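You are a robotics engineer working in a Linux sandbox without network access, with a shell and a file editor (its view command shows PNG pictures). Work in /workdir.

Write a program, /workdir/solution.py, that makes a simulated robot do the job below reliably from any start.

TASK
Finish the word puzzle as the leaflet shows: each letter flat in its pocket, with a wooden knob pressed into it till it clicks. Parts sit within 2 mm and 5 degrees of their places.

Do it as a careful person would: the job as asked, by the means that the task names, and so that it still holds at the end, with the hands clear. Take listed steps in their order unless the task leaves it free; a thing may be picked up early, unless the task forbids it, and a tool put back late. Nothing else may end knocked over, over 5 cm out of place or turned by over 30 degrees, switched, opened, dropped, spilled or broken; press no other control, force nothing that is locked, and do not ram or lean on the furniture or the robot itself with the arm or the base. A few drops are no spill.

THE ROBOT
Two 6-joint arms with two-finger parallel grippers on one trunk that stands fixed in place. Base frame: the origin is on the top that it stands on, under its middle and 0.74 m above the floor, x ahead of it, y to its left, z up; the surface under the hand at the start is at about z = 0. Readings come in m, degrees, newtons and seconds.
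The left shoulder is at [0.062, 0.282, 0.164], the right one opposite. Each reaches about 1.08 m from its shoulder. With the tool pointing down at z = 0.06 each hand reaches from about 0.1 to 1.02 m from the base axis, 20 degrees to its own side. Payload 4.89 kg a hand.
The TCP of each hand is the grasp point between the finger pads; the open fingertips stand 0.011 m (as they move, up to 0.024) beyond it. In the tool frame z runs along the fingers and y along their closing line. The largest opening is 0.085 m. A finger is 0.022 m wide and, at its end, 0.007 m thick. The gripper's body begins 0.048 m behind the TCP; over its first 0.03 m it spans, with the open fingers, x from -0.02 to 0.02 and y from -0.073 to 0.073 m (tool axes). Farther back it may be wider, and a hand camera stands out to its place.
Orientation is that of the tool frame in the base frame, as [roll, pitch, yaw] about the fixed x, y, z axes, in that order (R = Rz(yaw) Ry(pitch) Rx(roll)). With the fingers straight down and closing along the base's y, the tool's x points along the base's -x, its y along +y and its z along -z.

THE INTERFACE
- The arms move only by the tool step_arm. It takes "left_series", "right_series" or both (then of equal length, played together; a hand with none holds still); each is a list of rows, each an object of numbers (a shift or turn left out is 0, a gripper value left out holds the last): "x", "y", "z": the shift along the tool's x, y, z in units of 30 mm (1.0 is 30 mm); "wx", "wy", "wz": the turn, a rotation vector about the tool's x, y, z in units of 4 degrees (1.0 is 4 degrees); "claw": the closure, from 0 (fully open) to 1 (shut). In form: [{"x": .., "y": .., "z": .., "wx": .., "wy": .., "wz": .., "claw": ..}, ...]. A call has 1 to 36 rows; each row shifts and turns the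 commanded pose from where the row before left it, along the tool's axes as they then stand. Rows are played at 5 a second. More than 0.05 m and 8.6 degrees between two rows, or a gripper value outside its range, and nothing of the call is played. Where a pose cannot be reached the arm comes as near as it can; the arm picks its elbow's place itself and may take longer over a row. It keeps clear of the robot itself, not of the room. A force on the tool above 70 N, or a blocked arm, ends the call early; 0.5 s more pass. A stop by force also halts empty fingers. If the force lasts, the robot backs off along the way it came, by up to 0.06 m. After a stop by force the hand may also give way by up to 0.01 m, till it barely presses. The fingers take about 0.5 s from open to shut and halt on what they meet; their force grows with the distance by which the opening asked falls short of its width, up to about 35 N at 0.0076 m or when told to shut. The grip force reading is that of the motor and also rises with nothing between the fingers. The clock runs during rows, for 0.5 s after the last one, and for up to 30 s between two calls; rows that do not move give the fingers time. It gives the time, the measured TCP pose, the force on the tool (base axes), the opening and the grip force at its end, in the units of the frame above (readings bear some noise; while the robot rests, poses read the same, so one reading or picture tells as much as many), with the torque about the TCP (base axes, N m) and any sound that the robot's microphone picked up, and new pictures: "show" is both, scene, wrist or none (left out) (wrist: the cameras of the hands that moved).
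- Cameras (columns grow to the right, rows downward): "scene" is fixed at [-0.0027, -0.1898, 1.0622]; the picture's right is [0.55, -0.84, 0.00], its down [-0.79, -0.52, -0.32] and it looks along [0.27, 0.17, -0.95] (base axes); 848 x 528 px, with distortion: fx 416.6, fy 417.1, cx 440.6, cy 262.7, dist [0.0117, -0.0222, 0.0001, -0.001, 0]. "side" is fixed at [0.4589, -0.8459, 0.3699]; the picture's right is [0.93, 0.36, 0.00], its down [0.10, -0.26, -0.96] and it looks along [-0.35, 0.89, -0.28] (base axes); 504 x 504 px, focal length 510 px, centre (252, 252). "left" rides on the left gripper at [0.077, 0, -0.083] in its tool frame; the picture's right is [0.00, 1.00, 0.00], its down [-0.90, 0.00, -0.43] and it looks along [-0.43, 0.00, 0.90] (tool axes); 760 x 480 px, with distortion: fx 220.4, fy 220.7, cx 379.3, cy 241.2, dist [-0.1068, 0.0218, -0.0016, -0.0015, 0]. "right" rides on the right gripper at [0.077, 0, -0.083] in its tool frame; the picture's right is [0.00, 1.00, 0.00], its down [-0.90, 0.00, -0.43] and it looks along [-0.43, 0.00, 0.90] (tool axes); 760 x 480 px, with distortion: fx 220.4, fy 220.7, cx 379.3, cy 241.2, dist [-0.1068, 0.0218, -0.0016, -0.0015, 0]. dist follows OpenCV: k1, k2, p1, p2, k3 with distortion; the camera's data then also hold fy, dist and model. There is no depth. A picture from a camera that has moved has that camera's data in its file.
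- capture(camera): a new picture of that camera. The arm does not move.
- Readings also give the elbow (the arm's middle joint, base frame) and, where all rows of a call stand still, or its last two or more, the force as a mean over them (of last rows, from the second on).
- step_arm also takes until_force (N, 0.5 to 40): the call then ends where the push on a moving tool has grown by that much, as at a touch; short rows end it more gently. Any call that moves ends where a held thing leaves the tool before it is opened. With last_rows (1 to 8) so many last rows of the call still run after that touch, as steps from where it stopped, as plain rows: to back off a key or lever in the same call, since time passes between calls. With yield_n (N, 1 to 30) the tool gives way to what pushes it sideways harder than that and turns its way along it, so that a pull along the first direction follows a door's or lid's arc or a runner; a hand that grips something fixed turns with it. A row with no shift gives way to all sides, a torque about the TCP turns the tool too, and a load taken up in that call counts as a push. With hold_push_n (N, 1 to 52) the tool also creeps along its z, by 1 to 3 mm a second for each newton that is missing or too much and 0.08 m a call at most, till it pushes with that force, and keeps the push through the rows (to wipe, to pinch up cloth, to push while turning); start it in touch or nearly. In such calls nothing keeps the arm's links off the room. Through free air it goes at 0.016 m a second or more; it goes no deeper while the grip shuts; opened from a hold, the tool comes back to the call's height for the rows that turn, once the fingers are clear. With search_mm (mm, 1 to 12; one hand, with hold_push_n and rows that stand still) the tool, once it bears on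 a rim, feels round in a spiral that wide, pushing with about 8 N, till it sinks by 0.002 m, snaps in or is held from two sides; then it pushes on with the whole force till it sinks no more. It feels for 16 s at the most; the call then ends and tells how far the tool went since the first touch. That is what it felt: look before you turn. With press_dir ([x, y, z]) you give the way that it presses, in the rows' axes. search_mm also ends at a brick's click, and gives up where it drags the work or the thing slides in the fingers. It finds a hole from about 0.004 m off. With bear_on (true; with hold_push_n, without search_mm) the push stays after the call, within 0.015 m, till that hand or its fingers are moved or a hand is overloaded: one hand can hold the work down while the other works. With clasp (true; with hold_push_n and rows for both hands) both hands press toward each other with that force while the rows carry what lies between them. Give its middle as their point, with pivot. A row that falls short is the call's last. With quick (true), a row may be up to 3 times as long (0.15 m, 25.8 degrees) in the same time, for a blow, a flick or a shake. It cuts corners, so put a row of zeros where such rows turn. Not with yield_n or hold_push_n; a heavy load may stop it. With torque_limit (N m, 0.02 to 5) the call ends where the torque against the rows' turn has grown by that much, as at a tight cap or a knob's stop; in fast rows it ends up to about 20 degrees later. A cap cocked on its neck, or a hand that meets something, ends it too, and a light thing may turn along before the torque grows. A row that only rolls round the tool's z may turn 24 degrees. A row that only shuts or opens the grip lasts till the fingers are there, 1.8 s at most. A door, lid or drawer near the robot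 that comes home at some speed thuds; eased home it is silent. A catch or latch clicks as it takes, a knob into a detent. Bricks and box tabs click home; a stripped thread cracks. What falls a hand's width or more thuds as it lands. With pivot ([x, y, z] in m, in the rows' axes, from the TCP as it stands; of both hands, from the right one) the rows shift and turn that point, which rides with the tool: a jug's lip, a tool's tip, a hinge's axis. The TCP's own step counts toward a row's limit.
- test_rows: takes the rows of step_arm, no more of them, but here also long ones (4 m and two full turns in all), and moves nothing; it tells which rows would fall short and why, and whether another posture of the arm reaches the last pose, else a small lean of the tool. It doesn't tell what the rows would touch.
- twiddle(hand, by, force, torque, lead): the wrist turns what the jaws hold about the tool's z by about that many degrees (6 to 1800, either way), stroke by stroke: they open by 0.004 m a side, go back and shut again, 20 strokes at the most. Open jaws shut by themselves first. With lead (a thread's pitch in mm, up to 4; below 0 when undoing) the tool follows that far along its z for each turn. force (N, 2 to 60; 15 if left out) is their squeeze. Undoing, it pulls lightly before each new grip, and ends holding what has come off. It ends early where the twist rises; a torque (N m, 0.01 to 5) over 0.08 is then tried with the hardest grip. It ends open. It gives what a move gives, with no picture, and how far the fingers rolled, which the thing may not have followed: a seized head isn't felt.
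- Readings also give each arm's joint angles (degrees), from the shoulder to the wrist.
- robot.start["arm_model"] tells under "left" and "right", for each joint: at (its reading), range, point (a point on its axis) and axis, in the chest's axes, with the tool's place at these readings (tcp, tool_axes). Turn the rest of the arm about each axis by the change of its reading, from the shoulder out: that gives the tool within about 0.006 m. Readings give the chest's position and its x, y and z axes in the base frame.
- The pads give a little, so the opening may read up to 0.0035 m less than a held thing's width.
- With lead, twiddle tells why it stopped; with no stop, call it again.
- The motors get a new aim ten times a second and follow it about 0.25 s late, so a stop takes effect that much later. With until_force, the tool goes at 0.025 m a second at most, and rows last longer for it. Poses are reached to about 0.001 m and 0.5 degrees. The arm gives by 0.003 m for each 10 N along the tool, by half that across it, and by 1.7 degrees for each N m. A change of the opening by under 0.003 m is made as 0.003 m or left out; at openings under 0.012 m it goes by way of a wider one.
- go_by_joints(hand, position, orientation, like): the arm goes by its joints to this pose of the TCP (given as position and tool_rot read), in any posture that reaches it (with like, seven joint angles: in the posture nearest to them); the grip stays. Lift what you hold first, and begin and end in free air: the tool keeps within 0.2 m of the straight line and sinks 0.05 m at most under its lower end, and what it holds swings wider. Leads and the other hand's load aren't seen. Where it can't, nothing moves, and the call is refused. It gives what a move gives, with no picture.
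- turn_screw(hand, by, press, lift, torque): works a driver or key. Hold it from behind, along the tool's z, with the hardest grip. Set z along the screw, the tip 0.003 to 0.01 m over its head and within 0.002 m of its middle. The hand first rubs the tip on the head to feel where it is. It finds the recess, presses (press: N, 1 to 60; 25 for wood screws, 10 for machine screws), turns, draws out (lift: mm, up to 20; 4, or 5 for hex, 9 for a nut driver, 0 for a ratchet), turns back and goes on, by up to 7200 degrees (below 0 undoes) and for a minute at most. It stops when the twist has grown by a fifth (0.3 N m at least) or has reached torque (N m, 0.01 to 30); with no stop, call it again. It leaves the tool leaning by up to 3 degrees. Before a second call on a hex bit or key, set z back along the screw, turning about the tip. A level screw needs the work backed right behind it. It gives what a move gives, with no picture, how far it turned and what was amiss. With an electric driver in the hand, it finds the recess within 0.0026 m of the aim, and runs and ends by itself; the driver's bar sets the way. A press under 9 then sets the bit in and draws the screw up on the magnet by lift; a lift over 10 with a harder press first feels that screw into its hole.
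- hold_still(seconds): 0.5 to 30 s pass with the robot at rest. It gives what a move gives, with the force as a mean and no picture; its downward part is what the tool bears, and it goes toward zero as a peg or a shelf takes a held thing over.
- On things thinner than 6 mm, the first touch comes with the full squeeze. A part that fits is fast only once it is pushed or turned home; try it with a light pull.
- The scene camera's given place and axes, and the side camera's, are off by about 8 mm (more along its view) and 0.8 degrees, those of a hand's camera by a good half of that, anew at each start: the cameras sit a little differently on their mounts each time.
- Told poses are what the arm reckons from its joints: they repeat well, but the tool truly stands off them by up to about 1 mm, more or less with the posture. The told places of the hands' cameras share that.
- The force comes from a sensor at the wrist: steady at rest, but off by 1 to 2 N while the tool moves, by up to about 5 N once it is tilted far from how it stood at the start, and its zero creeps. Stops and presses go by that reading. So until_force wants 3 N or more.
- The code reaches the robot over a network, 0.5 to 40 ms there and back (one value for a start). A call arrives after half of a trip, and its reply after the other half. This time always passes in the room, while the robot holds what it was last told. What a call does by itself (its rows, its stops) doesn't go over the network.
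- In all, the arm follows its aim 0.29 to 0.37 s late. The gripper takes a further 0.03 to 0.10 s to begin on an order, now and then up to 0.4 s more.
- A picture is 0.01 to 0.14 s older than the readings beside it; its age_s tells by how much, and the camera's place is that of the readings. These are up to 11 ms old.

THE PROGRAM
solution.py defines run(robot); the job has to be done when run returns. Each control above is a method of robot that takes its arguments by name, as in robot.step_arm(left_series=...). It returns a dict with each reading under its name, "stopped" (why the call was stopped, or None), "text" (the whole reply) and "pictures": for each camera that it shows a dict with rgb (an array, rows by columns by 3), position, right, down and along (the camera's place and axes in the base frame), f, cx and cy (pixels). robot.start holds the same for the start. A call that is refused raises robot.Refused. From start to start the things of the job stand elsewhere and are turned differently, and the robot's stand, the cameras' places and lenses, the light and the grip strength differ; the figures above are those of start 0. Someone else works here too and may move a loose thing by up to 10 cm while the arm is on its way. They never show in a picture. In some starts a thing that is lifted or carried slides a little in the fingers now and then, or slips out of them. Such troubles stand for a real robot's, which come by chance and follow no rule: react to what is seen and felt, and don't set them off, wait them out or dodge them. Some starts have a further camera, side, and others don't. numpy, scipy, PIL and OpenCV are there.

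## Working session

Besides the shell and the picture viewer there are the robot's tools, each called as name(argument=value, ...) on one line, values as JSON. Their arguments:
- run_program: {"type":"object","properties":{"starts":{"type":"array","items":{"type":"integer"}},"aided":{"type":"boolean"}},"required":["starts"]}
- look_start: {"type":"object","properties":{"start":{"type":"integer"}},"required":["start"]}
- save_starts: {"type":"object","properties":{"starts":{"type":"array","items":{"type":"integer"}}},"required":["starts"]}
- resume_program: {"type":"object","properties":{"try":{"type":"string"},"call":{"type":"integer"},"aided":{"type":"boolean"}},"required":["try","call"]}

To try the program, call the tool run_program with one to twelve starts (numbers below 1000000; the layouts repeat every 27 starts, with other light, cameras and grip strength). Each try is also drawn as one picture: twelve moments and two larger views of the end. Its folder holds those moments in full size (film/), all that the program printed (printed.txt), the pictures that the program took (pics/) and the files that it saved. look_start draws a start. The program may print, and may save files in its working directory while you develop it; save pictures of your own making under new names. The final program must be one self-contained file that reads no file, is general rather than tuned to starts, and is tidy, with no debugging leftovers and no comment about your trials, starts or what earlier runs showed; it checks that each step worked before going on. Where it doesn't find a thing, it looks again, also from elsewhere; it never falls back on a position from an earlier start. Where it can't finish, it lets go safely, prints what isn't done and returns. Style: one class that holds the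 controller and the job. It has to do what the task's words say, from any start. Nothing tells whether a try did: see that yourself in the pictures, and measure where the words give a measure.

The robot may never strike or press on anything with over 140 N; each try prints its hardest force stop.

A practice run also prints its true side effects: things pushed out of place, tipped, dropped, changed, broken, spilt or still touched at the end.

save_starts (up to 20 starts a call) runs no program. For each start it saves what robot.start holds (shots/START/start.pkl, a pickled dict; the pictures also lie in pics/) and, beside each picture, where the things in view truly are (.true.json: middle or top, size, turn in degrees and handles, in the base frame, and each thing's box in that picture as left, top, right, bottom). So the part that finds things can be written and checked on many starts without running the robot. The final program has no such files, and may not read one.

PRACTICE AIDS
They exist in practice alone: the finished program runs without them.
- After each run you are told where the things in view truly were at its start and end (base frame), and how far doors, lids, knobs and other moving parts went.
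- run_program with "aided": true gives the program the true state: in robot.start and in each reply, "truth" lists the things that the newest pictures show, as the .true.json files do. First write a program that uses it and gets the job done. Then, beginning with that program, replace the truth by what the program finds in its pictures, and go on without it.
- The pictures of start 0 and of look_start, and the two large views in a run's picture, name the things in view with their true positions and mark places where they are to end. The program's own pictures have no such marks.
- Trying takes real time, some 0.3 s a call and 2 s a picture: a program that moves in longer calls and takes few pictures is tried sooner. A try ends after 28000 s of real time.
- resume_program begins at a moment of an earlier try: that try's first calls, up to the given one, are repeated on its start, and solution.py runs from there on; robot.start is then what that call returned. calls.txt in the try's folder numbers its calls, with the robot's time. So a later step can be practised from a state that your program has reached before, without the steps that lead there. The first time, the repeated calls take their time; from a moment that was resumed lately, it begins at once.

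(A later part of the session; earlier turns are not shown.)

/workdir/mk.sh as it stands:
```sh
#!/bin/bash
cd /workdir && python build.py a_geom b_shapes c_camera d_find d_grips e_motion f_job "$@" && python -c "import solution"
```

run_program(starts=[223,224,225,226,227,228,229,230,231,232,233,234])

```text
start 223: the program ran to its end; ended at 735 s after 478 calls; force stops 0; side effects: none; picture: runs/056_start223/film.png
truly, at the start (base frame, m): red letter middle [0.367, -0.044, 0.006], turned 11.0 degrees; yellow letter middle [0.372, 0.131, 0.006], turned 19.0 degrees; green letter middle [0.34, 0.261, 0.006], turned 49.0 degrees; blue letter middle [0.265, -0.223, 0.006], turned 36.0 degrees; wooden knob middle [0.088, 0.17, 0.006], turned 155.0 degrees; wooden knob middle [0.294, -0.138, 0.006], turned 11.0 degrees; wooden knob middle [0.076, -0.175, 0.006], turned 134.0 degrees; wooden knob middle [0.215, 0.129, 0.017], turned -174.0 degrees; leaflet middle [0.534, 0.109, 0.133], turned -93.0 degrees; brown supply box middle [0.52, 0.58, 0.05], turned -85.0 degrees; knob block middle [0.285, 0.06, 0.009], turned -90.0 degrees; white supply box middle [0.25, 0.56, 0.028], turned -87.0 degrees; puzzle board middle [0.165, 0.06, 0.006], turned -90.0 degrees
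truly, at the end (base frame, m): red letter middle [0.165, 0.158, 0.011], turned -91.0 degrees; yellow letter middle [0.166, 0.095, 0.011], turned -91.0 degrees; green letter middle [0.166, 0.027, 0.011], turned -90.0 degrees; blue letter middle [0.165, -0.037, 0.011], turned -90.0 degrees; wooden knob middle [0.158, 0.11, 0.024], turned 15.0 degrees; wooden knob middle [0.165, -0.037, 0.024], turned -45.0 degrees; wooden knob middle [0.18, 0.027, 0.024], turned -60.0 degrees; wooden knob middle [0.16, 0.173, 0.024], turned 2.0 degrees; puzzle board middle [0.166, 0.06, 0.006], turned -90.0 degrees; knob block middle [0.285, 0.06, 0.009], turned -90.0 degrees; leaflet middle [0.534, 0.109, 0.133], turned -93.0 degrees

start 224: the program ran to its end; ended at 868 s after 581 calls; force stops 0; side effects: none; picture: runs/056_start224/film.png
truly, at the start (base frame, m): red letter middle [0.308, -0.064, 0.006], turned -98.0 degrees; yellow letter middle [0.428, 0.408, 0.006], turned -86.0 degrees; green letter middle [0.215, 0.396, 0.006], turned 162.0 degrees; blue letter middle [0.415, 0.031, 0.006], turned 168.0 degrees; wooden knob middle [0.158, 0.057, 0.006], turned -136.0 degrees; wooden knob middle [0.158, 0.298, 0.006], turned 10.0 degrees; wooden knob middle [0.171, 0.219, 0.006], turned 129.0 degrees; wooden knob middle [0.387, 0.205, 0.006], turned -164.0 degrees; brown supply box middle [0.62, 0.68, 0.05], turned -85.0 degrees; knob block middle [0.413, 0.181, 0.009], turned -102.0 degrees; leaflet middle [0.627, 0.079, 0.133], turned -97.0 degrees; white supply box middle [0.35, 0.66, 0.028], turned -87.0 degrees; puzzle board middle [0.265, 0.16, 0.006], turned -90.0 degrees
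truly, at the end (base frame, m): red letter middle [0.265, 0.259, 0.011], turned -91.0 degrees; yellow letter middle [0.265, 0.196, 0.011], turned -90.0 degrees; green letter middle [0.264, 0.129, 0.011], turned -90.0 degrees; blue letter middle [0.264, 0.064, 0.011], turned -90.0 degrees; wooden knob middle [0.278, 0.129, 0.024], turned -1.0 degrees; wooden knob middle [0.264, 0.064, 0.024], turned 45.0 degrees; wooden knob middle [0.26, 0.274, 0.024], turned -14.0 degrees; wooden knob middle [0.257, 0.21, 0.024], turned -30.0 degrees; puzzle board middle [0.265, 0.161, 0.006], turned -90.0 degrees; knob block middle [0.413, 0.181, 0.009], turned -102.0 degrees; leaflet middle [0.627, 0.079, 0.133], turned -97.0 degrees
Setback at the P: a part has slipped out.
Setback at the L: a part has slipped out.
Setback at the Y: the Y does not go into its pocket.

start 225: the program ran to its end; ended at 641 s after 415 calls; force stops 0; side effects: none; picture: runs/056_start225/film.png
truly, at the start (base frame, m): red letter middle [0.091, -0.169, 0.006], turned -148.0 degrees; yellow letter middle [0.164, 0.305, 0.006], turned -176.0 degrees; green letter middle [0.385, 0.241, 0.006], turned 102.0 degrees; blue letter middle [0.426, -0.157, 0.006], turned -46.0 degrees; wooden knob middle [0.167, 0.101, 0.018], turned 101.0 degrees; wooden knob middle [0.317, -0.248, 0.006], turned -81.0 degrees; wooden knob middle [0.326, -0.184, 0.006], turned 78.0 degrees; wooden knob middle [0.344, -0.27, 0.006], turned -78.0 degrees; leaflet middle [0.555, 0.128, 0.133], turned -89.0 degrees; white supply box middle [0.56, -0.47, 0.05], turned -92.0 degrees; brown supply box middle [0.57, 0.58, 0.05], turned -85.0 degrees; brown supply box middle [0.31, -0.44, 0.028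], turned -94.0 degrees; knob block middle [0.335, 0.06, 0.009], turned -90.0 degrees; white supply box middle [0.3, 0.56, 0.028], turned -87.0 degrees
truly, at the end (base frame, m): red letter middle [0.216, 0.159, 0.011], turned -89.0 degrees; yellow letter middle [0.215, 0.096, 0.011], turned -90.0 degrees; green letter middle [0.215, 0.028, 0.011], turned -90.0 degrees; blue letter middle [0.215, -0.036, 0.011], turned -90.0 degrees; wooden knob middle [0.21, 0.173, 0.024], turned 165.0 degrees; wooden knob middle [0.229, 0.028, 0.024], turned -149.0 degrees; wooden knob middle [0.207, 0.11, 0.024], turned -60.0 degrees; wooden knob middle [0.216, -0.036, 0.024], turned 14.0 degrees; puzzle board middle [0.215, 0.06, 0.006], turned -90.0 degrees; knob block middle [0.335, 0.06, 0.009], turned -90.0 degrees; leaflet middle [0.555, 0.128, 0.133], turned -89.0 degrees

start 226: the program ran to its end; ended at 718 s after 478 calls; force stops 0; side effects: none; picture: runs/056_start226/film.png
truly, at the start (base frame, m): red letter middle [0.118, 0.076, 0.006], turned -68.0 degrees; yellow letter middle [0.287, 0.556, 0.006], turned -98.0 degrees; green letter middle [0.479, 0.334, 0.006], turned 79.0 degrees; blue letter middle [0.44, 0.001, 0.006], turned 174.0 degrees; wooden knob middle [0.316, 0.035, 0.006], turned -129.0 degrees; wooden knob middle [0.424, 0.17, 0.006], turned 77.0 degrees; wooden knob middle [0.172, 0.412, 0.006], turned 144.0 degrees; wooden knob middle [0.385, 0.446, 0.006], turned 171.0 degrees; white supply box middle [0.35, 0.71, 0.028], turned -87.0 degrees; knob block middle [0.385, 0.21, 0.009], turned -90.0 degrees; leaflet middle [0.662, 0.285, 0.133], turned -89.0 degrees; puzzle board middle [0.265, 0.21, 0.006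], turned -90.0 degrees; brown supply box middle [0.62, 0.73, 0.05], turned -85.0 degrees; brown supply box middle [0.36, -0.29, 0.028], turned -94.0 degrees
truly, at the end (base frame, m): red letter middle [0.266, 0.31, 0.011], turned -90.0 degrees; yellow letter middle [0.266, 0.246, 0.011], turned -90.0 degrees; green letter middle [0.266, 0.178, 0.011], turned -90.0 degrees; blue letter middle [0.265, 0.115, 0.011], turned -90.0 degrees; wooden knob middle [0.258, 0.261, 0.024], turned 30.0 degrees; wooden knob middle [0.26, 0.324, 0.024], turned -59.0 degrees; wooden knob middle [0.28, 0.178, 0.024], turned -45.0 degrees; wooden knob middle [0.265, 0.115, 0.024], turned 92.0 degrees; puzzle board middle [0.265, 0.211, 0.006], turned -90.0 degrees; knob block middle [0.385, 0.21, 0.009], turned -90.0 degrees; leaflet middle [0.662, 0.285, 0.133], turned -89.0 degrees
Setback at the L: the hand was held up on its way down.
Setback at the L: the fingers came down on something.
Setback at the L: a part has slipped out.

start 227: the program ran to its end; ended at 877 s after 540 calls; force stops 0; side effects: none; picture: runs/056_start227/film.png
truly, at the start (base frame, m): red letter middle [0.098, 0.017, 0.006], turned 162.0 degrees; yellow letter middle [0.091, 0.29, 0.006], turned -153.0 degrees; green letter middle [0.078, 0.177, 0.006], turned -80.0 degrees; blue letter middle [0.218, -0.138, 0.006], turned 26.0 degrees; wooden knob middle [0.29, 0.033, 0.006], turned -145.0 degrees; wooden knob middle [0.118, 0.283, 0.017], turned 35.0 degrees; wooden knob middle [0.305, 0.23, 0.006], turned 127.0 degrees; wooden knob middle [0.098, 0.211, 0.006], turned -90.0 degrees; leaflet middle [0.561, 0.087, 0.133], turned -100.0 degrees; knob block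 middle [0.335, 0.11, 0.009], turned -90.0 degrees; brown supply box middle [0.57, 0.63, 0.05], turned -85.0 degrees; white supply box middle [0.3, 0.61, 0.028], turned -87.0 degrees; puzzle board middle [0.215, 0.11, 0.006], turned -90.0 degrees
truly, at the end (base frame, m): red letter middle [0.217, 0.209, 0.011], turned -89.0 degrees; yellow letter middle [0.216, 0.146, 0.011], turned -89.0 degrees; green letter middle [0.216, 0.079, 0.011], turned -89.0 degrees; blue letter middle [0.216, 0.014, 0.011], turned -90.0 degrees; wooden knob middle [0.23, 0.079, 0.024], turned 15.0 degrees; wooden knob middle [0.118, 0.354, 0.007], turned -25.0 degrees; wooden knob middle [0.21, 0.224, 0.024], turned 102.0 degrees; wooden knob middle [0.208, 0.16, 0.024], turned 15.0 degrees; white supply box middle [0.3, 0.61, 0.028], turned -87.0 degrees; puzzle board middle [0.216, 0.11, 0.006], turned -90.0 degrees; knob block middle [0.335, 0.11, 0.009], turned -90.0 degrees; leaflet middle [0.561, 0.087, 0.133], turned -100.0 degrees
Setback at the P: a part has slipped out.
Setback at the L: the grip is not the one planned.
Setback at the L: no grip can be had on a part.
Setback at the L: the hand was held up on its way down.
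Setback at the A: no grip can be had on a part.
Setback at the Y: no grip can be had on a part.
Setback at the Y: no grip can be had on a part.
Setback at the Y: no grip can be had on a part.
Setback at the Y: no grip can be had on a part.
Setback at the Y: no grip can be had on a part.
Setback at the Y: no grip can be had on a part.
Setback at the Y: no grip can be had on a part.
Setback at the Y: no grip can be had on a part.
Setback at the Y: no grip can be had on a part.
Setback at the Y: no grip can be had on a part.
Setback at the Y: no grip can be had on a part.
Setback at the Y: no grip can be had on a part.
Setback at the Y: no grip can be had on a part.
Setback at the Y: no grip can be had on a part.
Setback at the Y: no grip can be had on a part.
Setback at the Y: no grip can be had on a part.
Setback at the Y: no grip can be had on a part.
Not finished, as there were too many setbacks. Still to do: Y.

start 228: the program ran to its end; ended at 769 s after 486 calls; force stops 0; side effects: none; picture: runs/056_start228/film.png
truly, at the start (base frame, m): red letter middle [0.155, -0.169, 0.006], turned -6.0 degrees; yellow letter middle [0.323, 0.278, 0.006], turned 123.0 degrees; green letter middle [0.095, 0.295, 0.006], turned 30.0 degrees; blue letter middle [0.278, -0.252, 0.006], turned 49.0 degrees; wooden knob middle [0.106, 0.045, 0.006], turned 161.0 degrees; wooden knob middle [0.3, -0.002, 0.006], turned 142.0 degrees; wooden knob middle [0.304, 0.11, 0.006], turned -179.0 degrees; wooden knob middle [0.378, 0.099, 0.006], turned 163.0 degrees; leaflet middle [0.549, 0.083, 0.133], turned -92.0 degrees; knob block middle [0.335, 0.06, 0.009], turned -90.0 degrees; brown supply box middle [0.57, 0.58, 0.05], turned -85.0 degrees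; white supply box middle [0.3, 0.56, 0.028], turned -87.0 degrees; puzzle board middle [0.215, 0.06, 0.006], turned -90.0 degrees
truly, at the end (base frame, m): red letter middle [0.215, 0.16, 0.011], turned -90.0 degrees; yellow letter middle [0.215, 0.097, 0.011], turned -90.0 degrees; green letter middle [0.215, 0.029, 0.011], turned -90.0 degrees; blue letter middle [0.215, -0.034, 0.011], turned -90.0 degrees; wooden knob middle [0.21, 0.175, 0.024], turned -1.0 degrees; wooden knob middle [0.229, 0.029, 0.024], turned -164.0 degrees; wooden knob middle [0.207, 0.111, 0.024], turned -15.0 degrees; wooden knob middle [0.215, -0.034, 0.024], turned 88.0 degrees; puzzle board middle [0.215, 0.061, 0.006], turned -90.0 degrees; knob block middle [0.336, 0.06, 0.009], turned -90.0 degrees; leaflet middle [0.549, 0.083, 0.133], turned -92.0 degrees

start 229: the program ran to its end; ended at 644 s after 429 calls; force stops 0; side effects: none; picture: runs/056_start229/film.png
truly, at the start (base frame, m): red letter middle [0.421, 0.003, 0.006], turned -97.0 degrees; yellow letter middle [0.081, 0.294, 0.006], turned -51.0 degrees; green letter middle [0.426, 0.121, 0.006], turned -20.0 degrees; blue letter middle [0.309, -0.058, 0.006], turned 93.0 degrees; wooden knob middle [0.193, 0.03, 0.018], turned 84.0 degrees; wooden knob middle [0.263, -0.119, 0.006], turned -96.0 degrees; wooden knob middle [0.378, 0.294, 0.007], turned 106.0 degrees; wooden knob middle [0.148, 0.0, 0.006], turned 88.0 degrees; leaflet middle [0.595, 0.219, 0.133], turned -86.0 degrees; knob block middle [0.335, 0.16, 0.009], turned -90.0 degrees; brown supply box middle [0.57, 0.68, 0.05], turned -85.0 degrees; white supply box middle [0.3, 0.66, 0.028], turned -87.0 degrees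; white supply box middle [0.56, -0.37, 0.05], turned -92.0 degrees; puzzle board middle [0.215, 0.16, 0.006], turned -90.0 degrees
truly, at the end (base frame, m): red letter middle [0.215, 0.259, 0.011], turned -91.0 degrees; yellow letter middle [0.216, 0.195, 0.011], turned -91.0 degrees; green letter middle [0.215, 0.128, 0.011], turned -91.0 degrees; blue letter middle [0.215, 0.065, 0.011], turned -90.0 degrees; wooden knob middle [0.208, 0.21, 0.024], turned -119.0 degrees; wooden knob middle [0.215, 0.065, 0.024], turned 15.0 degrees; wooden knob middle [0.229, 0.128, 0.024], turned 136.0 degrees; wooden knob middle [0.209, 0.274, 0.024], turned -60.0 degrees; puzzle board middle [0.215, 0.16, 0.006], turned -90.0 degrees; knob block middle [0.335, 0.16, 0.009], turned -90.0 degrees

start 230: the program ran to its end; ended at 787 s after 525 calls; force stops 0; side effects: none; picture: runs/056_start230/film.png
truly, at the start (base frame, m): red letter middle [0.101, -0.054, 0.006], turned -8.0 degrees; yellow letter middle [0.192, 0.383, 0.006], turned -90.0 degrees; green letter middle [0.321, 0.34, 0.006], turned -167.0 degrees; blue letter middle [0.012, 0.132, 0.006], turned 17.0 degrees; wooden knob middle [0.367, -0.065, 0.006], turned 21.0 degrees; wooden knob middle [0.159, 0.228, 0.018], turned 29.0 degrees; wooden knob middle [0.3, -0.108, 0.006], turned -26.0 degrees; wooden knob middle [0.339, 0.149, 0.006], turned -152.0 degrees; leaflet middle [0.525, 0.211, 0.133], turned -94.0 degrees; knob block middle [0.285, 0.16, 0.009], turned -90.0 degrees; brown supply box middle [0.52, 0.68, 0.05], turned -85.0 degrees; white supply box middle [0.51, -0.37, 0.05], turned -92.0 degrees; white supply box middle [0.25, 0.66, 0.028], turned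 -87.0 degrees; puzzle board middle [0.165, 0.16, 0.006], turned -90.0 degrees; brown supply box middle [0.26, -0.34, 0.028], turned -94.0 degrees
truly, at the end (base frame, m): red letter middle [0.164, 0.258, 0.011], turned -90.0 degrees; yellow letter middle [0.164, 0.194, 0.011], turned -90.0 degrees; green letter middle [0.165, 0.128, 0.011], turned -90.0 degrees; blue letter middle [0.164, 0.063, 0.011], turned -90.0 degrees; wooden knob middle [0.156, 0.208, 0.024], turned -29.0 degrees; wooden knob middle [0.158, 0.273, 0.024], turned -92.0 degrees; wooden knob middle [0.179, 0.128, 0.024], turned 15.0 degrees; wooden knob middle [0.164, 0.063, 0.024], turned -138.0 degrees; puzzle board middle [0.165, 0.159, 0.006], turned -90.0 degrees; knob block middle [0.285, 0.16, 0.009], turned -90.0 degrees; leaflet middle [0.525, 0.211, 0.133], turned -94.0 degrees
Setback at the P: a part has slipped out.
Setback at the L: a part has slipped out.
Setback at the Y: a part has slipped out.

start 231: the program ran to its end; ended at 702 s after 477 calls; force stops 0; side effects: none; picture: runs/056_start231/film.png
truly, at the start (base frame, m): red letter middle [0.278, -0.152, 0.006], turned -68.0 degrees; yellow letter middle [0.483, 0.164, 0.006], turned -95.0 degrees; green letter middle [0.262, 0.349, 0.006], turned 24.0 degrees; blue letter middle [0.148, -0.116, 0.006], turned 34.0 degrees; wooden knob middle [0.463, 0.052, 0.006], turned -3.0 degrees; wooden knob middle [0.145, 0.264, 0.006], turned 73.0 degrees; wooden knob middle [0.196, 0.066, 0.01], turned -111.0 degrees; wooden knob middle [0.45, 0.313, 0.006], turned 169.0 degrees; brown supply box middle [0.62, 0.63, 0.05], turned -85.0 degrees; leaflet middle [0.645, 0.117, 0.133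], turned -91.0 degrees; white supply box middle [0.35, 0.61, 0.028], turned -87.0 degrees; knob block middle [0.385, 0.11, 0.009], turned -90.0 degrees; puzzle board middle [0.265, 0.11, 0.006], turned -90.0 degrees
truly, at the end (base frame, m): red letter middle [0.265, 0.209, 0.011], turned -91.0 degrees; yellow letter middle [0.265, 0.146, 0.011], turned -90.0 degrees; green letter middle [0.265, 0.079, 0.011], turned -90.0 degrees; blue letter middle [0.267, 0.016, 0.011], turned -90.0 degrees; wooden knob middle [0.267, 0.016, 0.024], turned -135.0 degrees; wooden knob middle [0.279, 0.08, 0.024], turned 136.0 degrees; wooden knob middle [0.26, 0.224, 0.024], turned 61.0 degrees; wooden knob middle [0.257, 0.16, 0.024], turned 149.0 degrees; puzzle board middle [0.266, 0.111, 0.006], turned -90.0 degrees; knob block middle [0.385, 0.11, 0.009], turned -90.0 degrees; leaflet middle [0.645, 0.117, 0.133], turned -91.0 degrees
Setback at the Y: a part has slipped out.

start 232: the program ran to its end; ended at 679 s after 436 calls; force stops 0; side effects: none; picture: runs/056_start232/film.png
truly, at the start (base frame, m): red letter middle [0.082, 0.095, 0.006], turned -93.0 degrees; yellow letter middle [0.264, 0.405, 0.006], turned -69.0 degrees; green letter middle [0.43, 0.439, 0.006], turned -178.0 degrees; blue letter middle [0.193, -0.13, 0.006], turned 62.0 degrees; wooden knob middle [0.403, 0.502, 0.006], turned 173.0 degrees; wooden knob middle [0.47, 0.285, 0.006], turned 52.0 degrees; wooden knob middle [0.176, 0.241, 0.006], turned 171.0 degrees; wooden knob middle [0.297, 0.031, 0.006], turned 154.0 degrees; leaflet middle [0.62, 0.163, 0.133], turned -89.0 degrees; white supply box middle [0.35, 0.71, 0.028], turned -87.0 degrees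; knob block middle [0.385, 0.21, 0.009], turned -90.0 degrees; puzzle board middle [0.265, 0.21, 0.006], turned -90.0 degrees; brown supply box middle [0.62, 0.73, 0.05], turned -85.0 degrees; brown supply box middle [0.36, -0.29, 0.028], turned -94.0 degrees
truly, at the end (base frame, m): red letter middle [0.265, 0.309, 0.011], turned -90.0 degrees; yellow letter middle [0.264, 0.246, 0.011], turned -90.0 degrees; green letter middle [0.265, 0.179, 0.011], turned -89.0 degrees; blue letter middle [0.265, 0.114, 0.011], turned -90.0 degrees; wooden knob middle [0.256, 0.26, 0.024], turned 105.0 degrees; wooden knob middle [0.265, 0.114, 0.024], turned 166.0 degrees; wooden knob middle [0.259, 0.324, 0.024], turned -89.0 degrees; wooden knob middle [0.279, 0.179, 0.025], turned -2.0 degrees; puzzle board middle [0.265, 0.211, 0.006], turned -90.0 degrees; knob block middle [0.385, 0.21, 0.009], turned -90.0 degrees; leaflet middle [0.62, 0.163, 0.133], turned -89.0 degrees; white supply box middle [0.35, 0.71, 0.028], turned -87.0 degrees
Setback at the Y: the grip is not the one planned.

start 233: the program ran to its end; ended at 709 s after 448 calls; force stops 0; side effects: none; picture: runs/056_start233/film.png
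truly, at the start (base frame, m): red letter middle [0.18, -0.14, 0.006], turned 111.0 degrees; yellow letter middle [0.475, 0.264, 0.006], turned -147.0 degrees; green letter middle [0.262, 0.4, 0.006], turned 179.0 degrees; blue letter middle [0.385, -0.179, 0.006], turned 119.0 degrees; wooden knob middle [0.361, -0.042, 0.006], turned 135.0 degrees; wooden knob middle [0.303, 0.075, 0.018], turned -155.0 degrees; wooden knob middle [0.38, 0.4, 0.007], turned -29.0 degrees; wooden knob middle [0.303, -0.044, 0.007], turned -125.0 degrees; leaflet middle [0.627, -0.009, 0.133], turned -95.0 degrees; knob block middle [0.385, 0.11, 0.009], turned -90.0 degrees; brown supply box middle [0.62, 0.63, 0.05], turned -85.0 degrees; puzzle board middle [0.265, 0.11, 0.006], turned -90.0 degrees; white supply box middle [0.35, 0.61, 0.028], turned -87.0 degrees
truly, at the end (base frame, m): red letter middle [0.266, 0.209, 0.011], turned -90.0 degrees; yellow letter middle [0.266, 0.145, 0.011], turned -90.0 degrees; green letter middle [0.266, 0.078, 0.011], turned -90.0 degrees; blue letter middle [0.264, 0.015, 0.011], turned -90.0 degrees; wooden knob middle [0.26, 0.224, 0.024], turned -29.0 degrees; wooden knob middle [0.258, 0.159, 0.024], turned -30.0 degrees; wooden knob middle [0.264, 0.015, 0.024], turned -16.0 degrees; wooden knob middle [0.28, 0.078, 0.024], turned -47.0 degrees; puzzle board middle [0.265, 0.111, 0.006], turned -90.0 degrees; knob block middle [0.385, 0.11, 0.009], turned -90.0 degrees; leaflet middle [0.627, -0.009, 0.133], turned -95.0 degrees

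start 234: the program ran to its end; ended at 840 s after 553 calls; force stops 0; side effects: none; picture: runs/056_start234/film.png
truly, at the start (base frame, m): red letter middle [0.35, -0.035, 0.006], turned 6.0 degrees; yellow letter middle [0.184, 0.388, 0.006], turned 90.0 degrees; green letter middle [0.489, 0.337, 0.006], turned -91.0 degrees; blue letter middle [0.476, 0.022, 0.006], turned -112.0 degrees; wooden knob middle [0.39, 0.304, 0.006], turned 168.0 degrees; wooden knob middle [0.289, 0.082, 0.013], turned 119.0 degrees; wooden knob middle [0.422, 0.158, 0.006], turned 52.0 degrees; wooden knob middle [0.212, -0.089, 0.006], turned -51.0 degrees; leaflet middle [0.665, 0.116, 0.133], turned -90.0 degrees; white supply box middle [0.35, 0.66, 0.028], turned -87.0 degrees; knob block middle [0.385, 0.16, 0.009], turned -90.0 degrees; brown supply box middle [0.62, 0.68, 0.05], turned -85.0 degrees; puzzle board middle [0.265, 0.16, 0.006], turned -90.0 degrees; brown supply box middle [0.36, -0.34, 0.028], turned -94.0 degrees
truly, at the end (base frame, m): red letter middle [0.265, 0.258, 0.011], turned -90.0 degrees; yellow letter middle [0.265, 0.195, 0.011], turned -90.0 degrees; green letter middle [0.267, 0.128, 0.011], turned -90.0 degrees; blue letter middle [0.267, 0.065, 0.011], turned -90.0 degrees; wooden knob middle [0.257, 0.209, 0.024], turned 165.0 degrees; wooden knob middle [0.281, 0.128, 0.024], turned -15.0 degrees; wooden knob middle [0.259, 0.273, 0.024], turned 145.0 degrees; wooden knob middle [0.267, 0.065, 0.024], turned -6.0 degrees; puzzle board middle [0.266, 0.16, 0.006], turned -89.0 degrees; knob block middle [0.385, 0.16, 0.009], turned -90.0 degrees; leaflet middle [0.665, 0.116, 0.133], turned -90.0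 degrees
Setback at the L: a part has slipped out.
Setback at the L: a part has slipped out.
Setback at the Y: a part has slipped out.
Setback at the Y: a part has slipped out.
Setback at the Y: a part has slipped out.
Setback at the Y: a part has slipped out.
```

```bash
cd /workdir; cmp solution.py final_056.py && echo same; cat src/d_grips.py; sed -n '/^MIRROR/,$p' src/a_geom.py
```

```text
same


# ---------------------------------------------------------------- grips and plans

# Where the fingers take a letter: x and y of the middle between them, their closing direction, the width, a cost,
# and how far within the pads' edges the contact has to lie, which is most where a round end could be squeezed out.
LETTER_GRIPS = {"P": [(14.9, 7.9, 0, 45.3, 0, 3.4), (11.5, 7.9, 90, 49.25, 1, 3.4), (12.7, 7.9, 90, 49.25, 2, 3.4),
                      (1, 0, 90, 65, 2, 4.4), (0, -24.75, 0, 15.5, 4, 3.4)],
                "L": [(0, -3, 0, 15.5, 0, 2.5), (0, 10, 0, 15.5, 2, 2.5), (21, -24.75, 90, 15.5, 3, 2.5),
                      (1, 0, 90, 65, 3, 4.4)],
                "A": [(3.14, -17.29, -22.84, 53.9, 0, 4.4), (-3.14, -17.29, 22.84, 53.9, 0, 4.4),
                      (0, -24.75, 0, 57.2, 3, 4.4), (10.4, 0, 112.84, 69.2, 2, 4.4), (-10.4, 0, 67.16, 69.2, 2, 4.4)],
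                "Y": [(0, -17, 0, 15.5, 0, 2.5), (0, 24.75, 0, 51.2, 3, 4.4), (8.9, 0, 70.2, 68.1, 2, 4.4),
                      (-8.9, 0, -70.2, 68.1, 2, 4.4)]}
# A lying knob is taken by head, neck or end to end: x, the closing direction against its axis, the width, a cost.
KNOB_GRIPS = [(0, 90, 15, 0), (0, 70, 15, 4), (0, 110, 15, 4), (12, 90, 12, 2),
              (9, 0, 28.3, 3), (9, 12, 28.3, 4), (9, -12, 28.3, 4)]


def pinches(pose, contact, closing, width, cost, leans, acrosses, depths, least):
    """Grips on a thing at a pose, the pads' lowest corner going so deep below a point of contact given in its axes.

    The contact lies across from the pads' middle, and at least so far within their edges.
    """
    side, lean, across, depth, spare = grid([-90, 90], leans, np.array(acrosses) * MM, np.array(depths) * MM,
                                            np.array([12, 7, 4]) * MM).T
    point = carried(pose, contact[None] * MM)[0]
    depth = np.minimum(depth, point[2] - MM)
    back = (depth - (PAD_HALF_WIDTH + np.sign(lean) * across) * np.sin(np.radians(np.abs(lean)))) / np.cos(np.radians(lean))
    hold = np.minimum(back, PAD_HALF_WIDTH - np.abs(across))
    tools = tool_frame(point, closing + side, lean) @ frame(vec(-across, 0, back - fingertip(width * MM)))
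    cost = cost + np.abs(lean) / 25 + 4 * ramp(hold, 5 * MM, 0) + np.abs(across) / 0.01 + 2 * ramp(spare, 0.012, 0.004)
    grips = Record(tool=tools, held=inverse(tools) @ pose, cost=cost,
                   width=np.full(len(tools), width * MM), opening=width * MM + spare)
    return chosen(grips, hold >= least * MM)


def chosen(grips, which):
    return Record(**{key: values[which] for key, values in vars(grips).items()})


def joined(sets):
    return Record(**{key: np.concatenate([vars(grips)[key] for grips in sets]) for key in vars(sets[0])})


def grips_on(thing, for_setting=False):
    """All the ways to take a thing; for setting it, those that show a letter's top, turn it over, or leave a peg free."""
    pose = thing.pose
    if thing.name in WORD:
        leans, depths, level = [0, 15, -15, 30, -30, 42, -42], [8, 4.5, 3], 1.5 if face_down(thing) else 9.5
        if for_setting:
            leans, depths = ([-42, 42, 50, 58], [8]) if face_down(thing) else ([0, 15, -15, 30], [4.5, 3])
        sunk = abs(carried(pose, points_of(thing.name))[:, 2].min() - POCKET_FLOOR) < 2 * MM
        return joined([pinches(pose, vec(x, y, level), azimuth_of(pose[:3, :3] @ heading(closing)), width, cost, leans,
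                               [0, 4.5, -4.5, 7.5, -7.5], depths, 2.5 if sunk else least)
                       for x, y, closing, width, cost, least in LETTER_GRIPS[thing.name]])
    if for_setting:
        grips = pinches(pose, vec(0, 0, 0), yaw(pose) + 90, 15, 0, [38, 45, 52, 58], [-6.4], [6.4], 3.0)
        grips.cost += np.abs(np.degrees(np.arccos(grips.held[:, 2, 0])) - 31) / 5
        return chosen(grips, grips.held[:, 2, 0] > 0.5)
    options = ([0, 20, -20, 40, -40, 52, -52], [0, 4, -4, 7.5, -7.5], [6, 4, 2.5, 1.5, 0.8], 0.7)
    if abs(dip_of(pose)) > 65:
        turns = [pose @ from_twist(vec(0, 0, 0, angle, 0, 0)) for angle in range(0, 360, 30)]
        x, width = (0, 15) if dip_of(pose) > 0 else (12, 12)
        grips = joined([pinches(turn, vec(x, 0, 0), azimuth_of(turn[:3, 1]), width, 0, *options) for turn in turns])
    else:
        grips = joined([pinches(pose, vec(x, 0, 0), yaw(pose) + closing, width, cost, *options)
                        for x, closing, width, cost in KNOB_GRIPS if closing == 90 or abs(dip_of(pose)) < 30])
    head = place(grips.held)
    off_pads = length(np.maximum(vec(np.abs(head[:, 0]) - PAD_HALF_WIDTH, head[:, 2] - fingertip(grips.width)), 0))
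    from_above = (frame(0 * UP, 0, LYING_DIP) @ inverse(grips.held))[:, 2, 2] < -0.55
    return chosen(grips, from_above & ((grips.width > 13 * MM) | (off_pads > 5.5 * MM)))


def tightness(spare):
    return 5 * ramp(spare, 3 * MM, 0)


def free_grips(hand, thing, others, for_setting=False):
    """The grips that a hand can come down to and close, past the other things, cheapest first."""
    grips = grips_on(thing, for_setting)
    grips = chosen(grips, room(hand, grips.tool, grips.width, others, [0.0]) > 0)
    spare = room(hand, grips.tool, grips.opening, others + solids_of(thing))
    grips.cost = grips.cost + tightness(spare) + 1e3 * (spare <= 0)
    return chosen(grips, np.argsort(grips.cost)[:min((spare > 0).sum(), 300)])


def delivery(hand, grips, goals, goal_costs, others):
    """The cheapest (grip, number of a goal) by which a hand can set a thing down at one of these poses, or None."""
    tools = (goals @ inverse(grips.held)[:, None]).reshape(-1, 4, 4)
    grip, goal = np.divmod(np.arange(len(tools)), len(goals))
    start, end = joints_for(hand, grips.tool)[grip], joints_for(hand, tools)
    straight_wrist = ramp(np.abs(start[:, 4] - 90), 50, 70) + ramp(np.abs(end[:, 4] - 90), 50, 70)
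    cost = grips.cost[grip] + goal_costs[goal] + np.abs(end - start) @ JOINT_COST + 8 * straight_wrist
    cost[tools[:, 2, 2] > -0.25] = np.nan
    order = np.argsort(cost)[:np.isfinite(cost).sum()]
    for first in range(0, min(len(order), 6000), 300):
        batch = order[first:first + 300]
        spare = room(hand, shifted(tools[batch], 6 * MM * UP), grips.opening[grip[batch]], others, [0.0, HOVER - 6 * MM])
        if (spare > 0).any():
            cheapest = batch[np.argmin(cost[batch] + tightness(spare) + 1e3 * (spare <= 0))]
            return chosen(grips, grip[cheapest]), goal[cheapest]
    return None


def backed_off(tools):
    """Level shifts that take leaning tools out from under what they reach beneath."""
    return tools[..., :3, 2] * [-0.07, -0.07, 0]


def best_nudge(hand, tools, strokes, gain, depth, others):
    """Of strokes with the shut fingertips, which first feel so much deeper, the free one that gains most; or None."""
    for share in np.linspace(0, 1, 7):
        along = shifted(tools, share * strokes)
        gain = gain * (room(hand, along, 0.0, others, [0.0, 6 * MM]) > 0)
        gain = gain * (room(hand, shifted(along, backed_off(tools)), 0.0, others, [0.02, HOVER]) > 0)
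    index = np.argmax(gain)
    return Record(tool=tools[index], stroke=strokes[index], depth=depth) if gain[index] > 0 else None


def roll(hand, knob, others):
    """A nudge by which the fingertips, set on a knob's head, roll it toward open table."""
    azimuth, turn, ahead = grid(np.arange(0, 360, 15), [0, 180], np.array([-5.5, -2, 2, 6]) * MM).T
    way, axis, head = heading(azimuth), heading(yaw(knob.pose)), place(knob.pose)
    tools = tool_frame(head + HEAD_RADIUS * UP - ahead[:, None] * way, azimuth + turn) @ frame(-fingertip(0.0) * UP)
    rolled = 0.01 * (way - 0.8 * dot(way, axis)[:, None] * axis)
    gain = solid_gap(head + rolled, others) - solid_gap(head, others) + 0.1 * ahead
    return best_nudge(hand, tools, 2 * (ahead[:, None] + 0.01) * way, gain, 3 * MM, others)


def shove(hand, knob, others):
    """A nudge by which a corner of the leaning fingertips pushes a knob, peg first, along what it lies against."""
    turn, side, facing, lean, overlap = grid(np.arange(-90, 91, 5), [90, -90], [1, -1], [15, 21, 27, 33], [MM, 2.5 * MM]).T
    azimuth, head = yaw(knob.pose) + turn, place(knob.pose)
    way, rise = heading(azimuth), 2 * PAD_HALF_WIDTH * np.sin(np.radians(lean))
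    corner = vec(head[0], head[1], rise + 0.8 * MM) + overlap[:, None] * heading(azimuth + side) - 0.018 * way
    tools = tool_frame(corner, azimuth + side * facing, lean * facing)
    tools = tools @ frame(-vec(facing * PAD_HALF_WIDTH, 0, fingertip(0.0)))
    gaps = solid_gap(head + np.linspace(0, 0.07, 8)[:, None, None] * way, others) - solid_gap(head, others)
    gain = (gaps[-1] - 2 * rise + overlap + 0.02) * (gaps.min(0) > -MM) * (gaps[-1] > 0.01)
    return best_nudge(hand, tools, 0.06 * way, gain, 0.0, others)


def spare_places(thing, others, dip, turns=(0,)):
    """Poses, with their costs, in which a thing touches bare table, tilted by a dip toward one of its sides."""
    spots = grid(np.arange(0.14, 0.5, 0.03), np.arange(-0.3, 0.31, 0.03), [0])
    rims = spots[:, None] + (0.02 if thing.name == "knob" else 0.04) * heading(np.arange(0, 360, 30)) + 5 * MM * UP
    gaps, way = solid_gap(rims, others).min(1), length(spots - middle(thing))
    costs = way / 0.15 + 6 * ramp(gaps, 0.05, 0.015) + 5 * ramp(spots[:, 0], 0.22, 0.1) + 5 * (way < 0.04)
    number, angle, turn = grid([i for i in np.argsort(costs) if gaps[i] > 0.015][:12], np.arange(0, 360, 30), turns).T
    number, points = number.astype(int), points_of(thing.name)
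    poses = frame(spots[number], angle, dip) @ frame(0 * UP, turn) @ frame(-points.mean(0))
    return shifted(poses, -carried(poses, points)[..., 2:].min(1) * UP), costs[number]
MIRROR = {"right": np.array([1.0, 1.0, 1.0]), "left": np.array([1.0, -1.0, 1.0])}
OTHER = {"right": "left", "left": "right"}
SHOULDER = np.array([0.06, -0.42, 0.164])
JOINT_LOW = np.array([-167.0, -92.0, 10.0, -62.0, 14.0, -171.0])
JOINT_HIGH = np.array([167.0, 109.0, 156.0, 269.0, 166.0, 171.0])
DRAWN_IN = np.array([0.0, -35.0, 100.0, 65.0, 90.0, 0.0])
PARKED = np.array([-165.0, -10.0, 90.0, 80.0, 90.0, 0.0])
FULL_OPENING = 0.0852
PAD_HALF_WIDTH = 0.011
CAMERA = np.array([0.077, 0.0, -0.083])
# The camera mast's foot, plate and pole, and the arms' flared feet, as capsules: both ends and a radius.
STAND = np.array([[0, 0, 0, 0, 0, 0.04, 0.05],
                  [-0.11, 0.018, 0.095, 0.058, 0.018, 0.095, 0.014], [-0.11, -0.018, 0.095, 0.058, -0.018, 0.095, 0.014],
                  [-0.02, 0, 0.11, -0.2, 0, 1.05, 0.03],
                  [0.06, 0.42, -0.02, 0.06, 0.42, 0.01, 0.083], [0.06, -0.42, -0.02, 0.06, -0.42, 0.01, 0.083]])
STAND = Record(a=STAND[:, :3], b=STAND[:, 3:6], radius=STAND[:, 6])
MARGINS = np.array([22, 22, 18, 6, 6, 5, 5]) * MM
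# The robot's own limit for its elbow at the mast is known only roughly, so room to spare there counts for less.
MAST_SHARE = 0.15
JOINT_COST = np.array([0.02, 0.02, 0.02, 0.01, 0.01, 0.01])
HOVER = 0.05
TABLE = solid(frame(-UP), [2.0, 2.0, 1.0])
MAST_FOOT = solid(frame(0.02 * UP), [0, 0, 0.02], STAND.radius[0])
TRAVEL_FLOOR = solid(frame(-UP), [2.0, 2.0, 1.043])
UNSURVEYED = solid(frame(vec(0.7, 0, 0)), [0.3, 1.0, 0.28])


def fingertip(opening):
    """How far the fingertips stand beyond the TCP."""
    return np.sqrt(0.0575 ** 2 - (opening / 2 - 0.0055) ** 2) - 0.033


def arm_chain(hand, q):
    """Points and directions along an arm for joint angles q (..., 6), in the base frame."""
    _, q2, q3, q4, q5, q6 = np.moveaxis(np.radians(q), -1, 0)[..., None]
    out, side = heading(q[..., 0]), heading(q[..., 0] + 90.0)
    upper = np.sin(q2) * out + np.cos(q2) * UP
    fore = np.sin(q2 + q3) * out + np.cos(q2 + q3) * UP
    link = np.cos(q2 + q3 - q4) * out - np.sin(q2 + q3 - q4) * UP
    z = np.cross(side, link) * np.sin(q5) + side * np.cos(q5)
    x = -link * np.cos(q6) - np.cross(z, link) * np.sin(q6)
    elbow = SHOULDER + 0.425 * upper
    wrist = elbow + 0.392 * fore
    tcp = wrist + 0.134 * side + 0.1 * link + 0.242 * z
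    m = MIRROR[hand]
    return Record(shoulder=SHOULDER * m + 0 * out, elbow=elbow * m, wrist=wrist * m, side=side * m, upper=upper * m,
                  link=link * m, tool=from_axes(tcp * m, x * m, z * m))


def joints_for(hand, tool):
    """Joint angles (..., 6) for tool poses, with the elbow up; NaN where out of reach or range."""
    m = MIRROR[hand]
    x, z = tool[..., :3, 0] * m, tool[..., :3, 2] * m
    w = place(tool) * m - 0.242 * z - SHOULDER
    with np.errstate(invalid="ignore", divide="ignore"):
        q1 = azimuth_of(w) - np.degrees(np.arcsin(0.134 / np.hypot(w[..., 0], w[..., 1])))
        out, side = heading(q1), heading(q1 + 90.0)
        link = unit(np.cross(z, side))
        w = w - 0.1 * link
        reach, rise = dot(w, out), w[..., 2]
        q3 = np.arccos((reach ** 2 + rise ** 2 - 0.425 ** 2 - 0.392 ** 2) / (2 * 0.425 * 0.392))
        q2 = np.arctan2(reach, rise) - np.arctan2(0.392 * np.sin(q3), 0.425 + 0.392 * np.cos(q3))
        q4 = q2 + q3 - np.arctan2(-link[..., 2], dot(link, out))
        q6 = np.arctan2(-dot(x, np.cross(z, link)), -dot(x, link))
        q = np.degrees(vec(np.radians(q1), q2, q3, q4, np.arccos(dot(z, side)), q6))
        q[..., 3] = wrap(q[..., 3] - 104.0) + 104.0
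        return np.where(np.all((q >= JOINT_LOW) & (q <= JOINT_HIGH), -1, keepdims=True), q, np.nan)


def even_way(hand, ends):
    """Postures from one to another, along which the tool rises or sinks evenly."""
    q = np.linspace(*ends, 7)
    tools = arm_chain(hand, q).tool
    heights = place(tools)[:, 2:]
    even = joints_for(hand, shifted(tools, (np.linspace(heights[0], heights[-1], 7) - heights) * UP))
    return np.where(np.isnan(even), q, even)


def arm_capsules(hand, q, opening):
    """An arm as capsules: foot, shoulder, upper arm, elbow, forearm, two wrist links, then the hand's parts."""
    c = arm_chain(hand, q)
    bend = c.wrist + 0.134 * c.side
    half = opening / 2

    def tool(*point):
        return carried(c.tool, vec(*point)[..., None, :])[..., 0, :]

    parts = [(c.shoulder - 0.12 * UP, c.shoulder + 0.019 * UP, 0.062),
             (c.shoulder + 0.038 * c.side, c.shoulder + 0.158 * c.side, 0.06),
             (c.shoulder + 0.138 * c.side, c.shoulder + 0.138 * c.side + 0.4 * c.upper, 0.05),
             (c.elbow + 0.027 * c.side, c.elbow + 0.147 * c.side, 0.055),
             (c.elbow + 0.007 * c.side, c.wrist + 0.007 * c.side, 0.038),
             (c.wrist - 0.013 * c.side, c.wrist + 0.127 * c.side, 0.04),
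             (bend - 0.01 * c.link, bend + 0.11 * c.link, 0.04),
             (tool(0, 0, -0.262), tool(0, 0, -0.1), 0.04),
             (tool(0.082, -0.006, -0.094), tool(0.082, 0.006, -0.094), 0.024),
             (tool(-0.04, 0, -0.11), tool(-0.04, 0, -0.083), 0.016),
             (tool(0, -0.036 - 0.4 * half, -0.062), tool(0, 0.036 + 0.4 * half, -0.062), 0.021),
             (tool(0, -0.032 - 0.5 * half, -0.032), tool(0, -0.004 - half, 0), 0.016),
             (tool(0, 0.032 + 0.5 * half, -0.032), tool(0, 0.004 + half, 0), 0.016)]
    return Record(a=np.stack([a for a, _, _ in parts], -2), b=np.stack([b for _, b, _ in parts], -2),
                  radius=np.array([radius for _, _, radius in parts]), tool=c.tool)


def capsule_gap(one, some, other, others):
    """Least gap between some capsules of one body and some of another."""
    gaps = segment_gap(one.a[..., some, None, :], one.b[..., some, None, :],
                       other.a[..., None, others, :], other.b[..., None, others, :])
    return (gaps - one.radius[some, None] - other.radius[others]).min((-1, -2))


def finger_points(opening):
    """Points over the inner and outer faces of both fingers, with the ribs behind their pads, in the tool's axes."""
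    x, back, outer, side = grid(np.linspace(-1, 1, 5) * PAD_HALF_WIDTH, np.array([0, 6, 11, 19, 30]) * MM,
                                [0, 1], [-1, 1]).T
    thickness = np.where((np.abs(x) < 8 * MM) & (back > 0), 0.0117, 0.0072 + 0.15 * back)
    opening = np.asarray(opening)[..., None]
    return vec(x, side * (opening / 2 + outer * thickness), fingertip(opening) - back)


def clearance(hand, q, opening, solids, other_q=PARKED):
    """Room to spare for an arm in the postures q (n, 6); negative where it comes too near to anything."""
    arm, other = arm_capsules(hand, q, opening), arm_capsules(OTHER[hand], other_q, FULL_OPENING)
    balls = np.linspace(arm.a[:, 4:11], arm.b[:, 4:11], 5, axis=2)
    return np.min([capsule_gap(arm, np.s_[5:], arm, np.s_[:3]) - 0.036,
                   capsule_gap(arm, np.s_[8:], arm, np.s_[3:5]) - 0.02,
                   capsule_gap(arm, np.s_[2:], other, np.s_[:]) - 0.036,
                   (capsule_gap(arm, np.s_[2:4], STAND, np.s_[3:4]) - 0.028) * MAST_SHARE,
                   capsule_gap(arm, np.s_[4:], STAND, np.s_[:]) - 0.007,
                   (solid_gap(balls, solids + [TABLE], 0.07) - (arm.radius[4:11] + MARGINS)[:, None]).min((1, 2)),
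                   solid_gap(carried(arm.tool, finger_points(opening)) + MM * UP, solids).min(1) - 1.2 * MM], 0)


def room(hand, tools, opening, solids, lifts=(0.0, 0.012, HOVER)):
    """The least clearance on the way straight down to tool poses (n, 4, 4); negative too where out of reach."""
    spare, opening = np.ones(len(tools)), np.broadcast_to(opening, len(tools))
    for lift in lifts:
        q = joints_for(hand, shifted(tools, lift * UP))
        spare[np.isnan(q[:, 0])] = -1.0
        free = spare > 0
        if free.any():
            spare[free] = np.minimum(spare[free], clearance(hand, q[free], opening[free], solids))
    return spare
```

View /workdir/runs/056_start227/film.png

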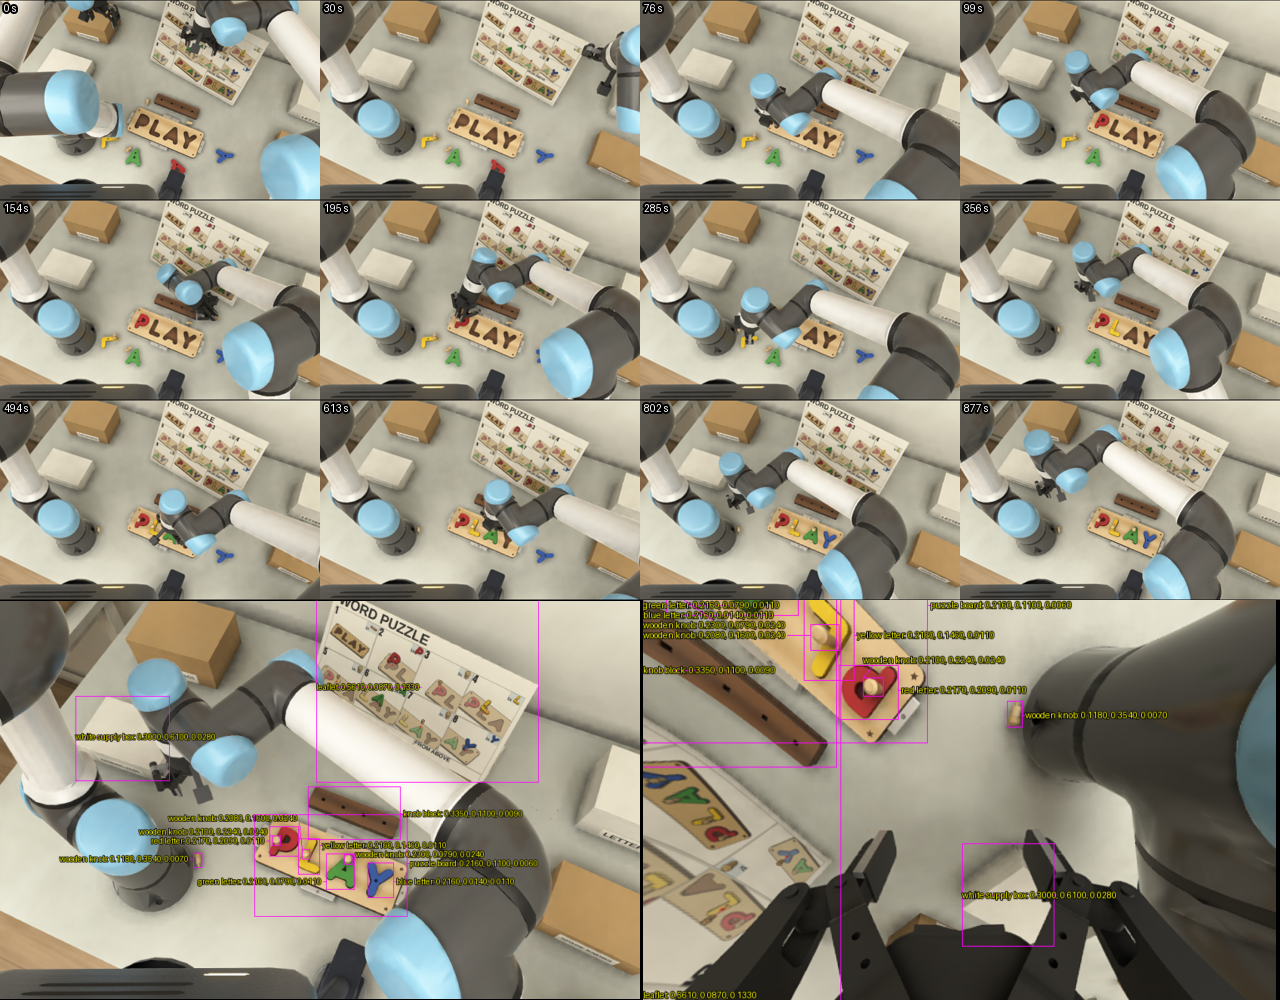

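```bash
cd /workdir; ls -t x*.py | head -4; ls -d runs/04[2-9]*; cat xp.py; cat $(ls -t x[0-9]*.py | head -1); grep -l test_rows x*.py; tail -4 runs/056_start227/calls.txt | cut -c1-160; tail -3 runs/041_start172/log.txt | cut -c1-200
```

```text
x25.py
x24.py
x22.py
x23.py
runs/042_start181
runs/043_start172
runs/044_start181
runs/045_start173
runs/046_start173
runs/047_start173
runs/048_start173
runs/049_start173
# xp.py RUN N [expfile]: build a solution that restores the state saved with picture N (resume at the call printed)
import sys,pickle,base64,zlib,subprocess
run,n=sys.argv[1],int(sys.argv[2])
d=pickle.load(open(f'runs/{run}/v_{n:03d}.pkl','rb')); d.pop('pic')
caps=[l.split()[0] for l in open(f'runs/{run}/calls.txt') if 'capture' in l]
first=min(int(f[2:5]) for f in __import__('os').listdir(f'runs/{run}') if f.startswith('v_'))
ns=len([f for f in __import__('os').listdir(f'runs/{run}') if f.startswith('v_')])
subprocess.run(['./mk.sh','dev_log'],check=True)
s=open('solution.py').read()+f'''
import base64,zlib
_S=pickle.loads(zlib.decompress(base64.b64decode({base64.b64encode(zlib.compress(pickle.dumps(d)))!r})))
def restore(robot):
    c=Dev(robot); d=_S; c.hand=d['hand']; c.cameras.update(d.get('cameras',{{}})); c.cameras[c.hand]=d['camera']; c.n={n}+1
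    for k in ('flats','knobs','fixed','furniture','held'): setattr(c,k,d[k])
    c.opening[c.hand]=0.0 if c.held else d['w']
    if c.held: c.load=carried(c.held.pose,points_of(c.held.thing.name))
    return c
def run(robot):
    c=restore(robot); t=time.process_time()
    try: experiment(c)
    except Exception: print(traceback.format_exc()); builtins.print('CRASH',traceback.format_exc()[-300:])
    builtins.print('done',''.join(c.fixed),'t',c.readings['time_s'],'pics',c.n)
'''+(open(sys.argv[3]).read() if len(sys.argv)>3 else 'def experiment(c): c.resume()\n')
open('solution.py','w').write(s); print('resume at call',caps[n-first+len(caps)-ns])
def experiment(c):
    letter=c.flats[c.to_do[0]]; letter.seated=True
    goals,_=c.homes(c.held.thing,[])
    g=min(goals,key=lambda g:length(to_twist(inverse(g@inverse(c.held.pose))@c.tool())[3:]))
    lg=c.let_go
    def let_go():
        print('before release',place(c.tool())*1e3,c.readings['right_wrist_force'],c.readings.get('right_mean force')); lg()
    c.let_go=let_go
    try: c.stand_in(letter,g)
    except RuntimeError as e: print(e); c.recover()
    c.inspect(middle(letter))
x21.py
x3.py
537 867.5 s capture
538 873.5 s step_arm
539 873.5 s capture
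540 876.6 s step_arm
    knob(135.9,391.4,7.9 y-32.8 d6.9)  
Setback at the Y: no grip can be had on a part.
Not finished, as there were too many setbacks. Still to do: Y.
```

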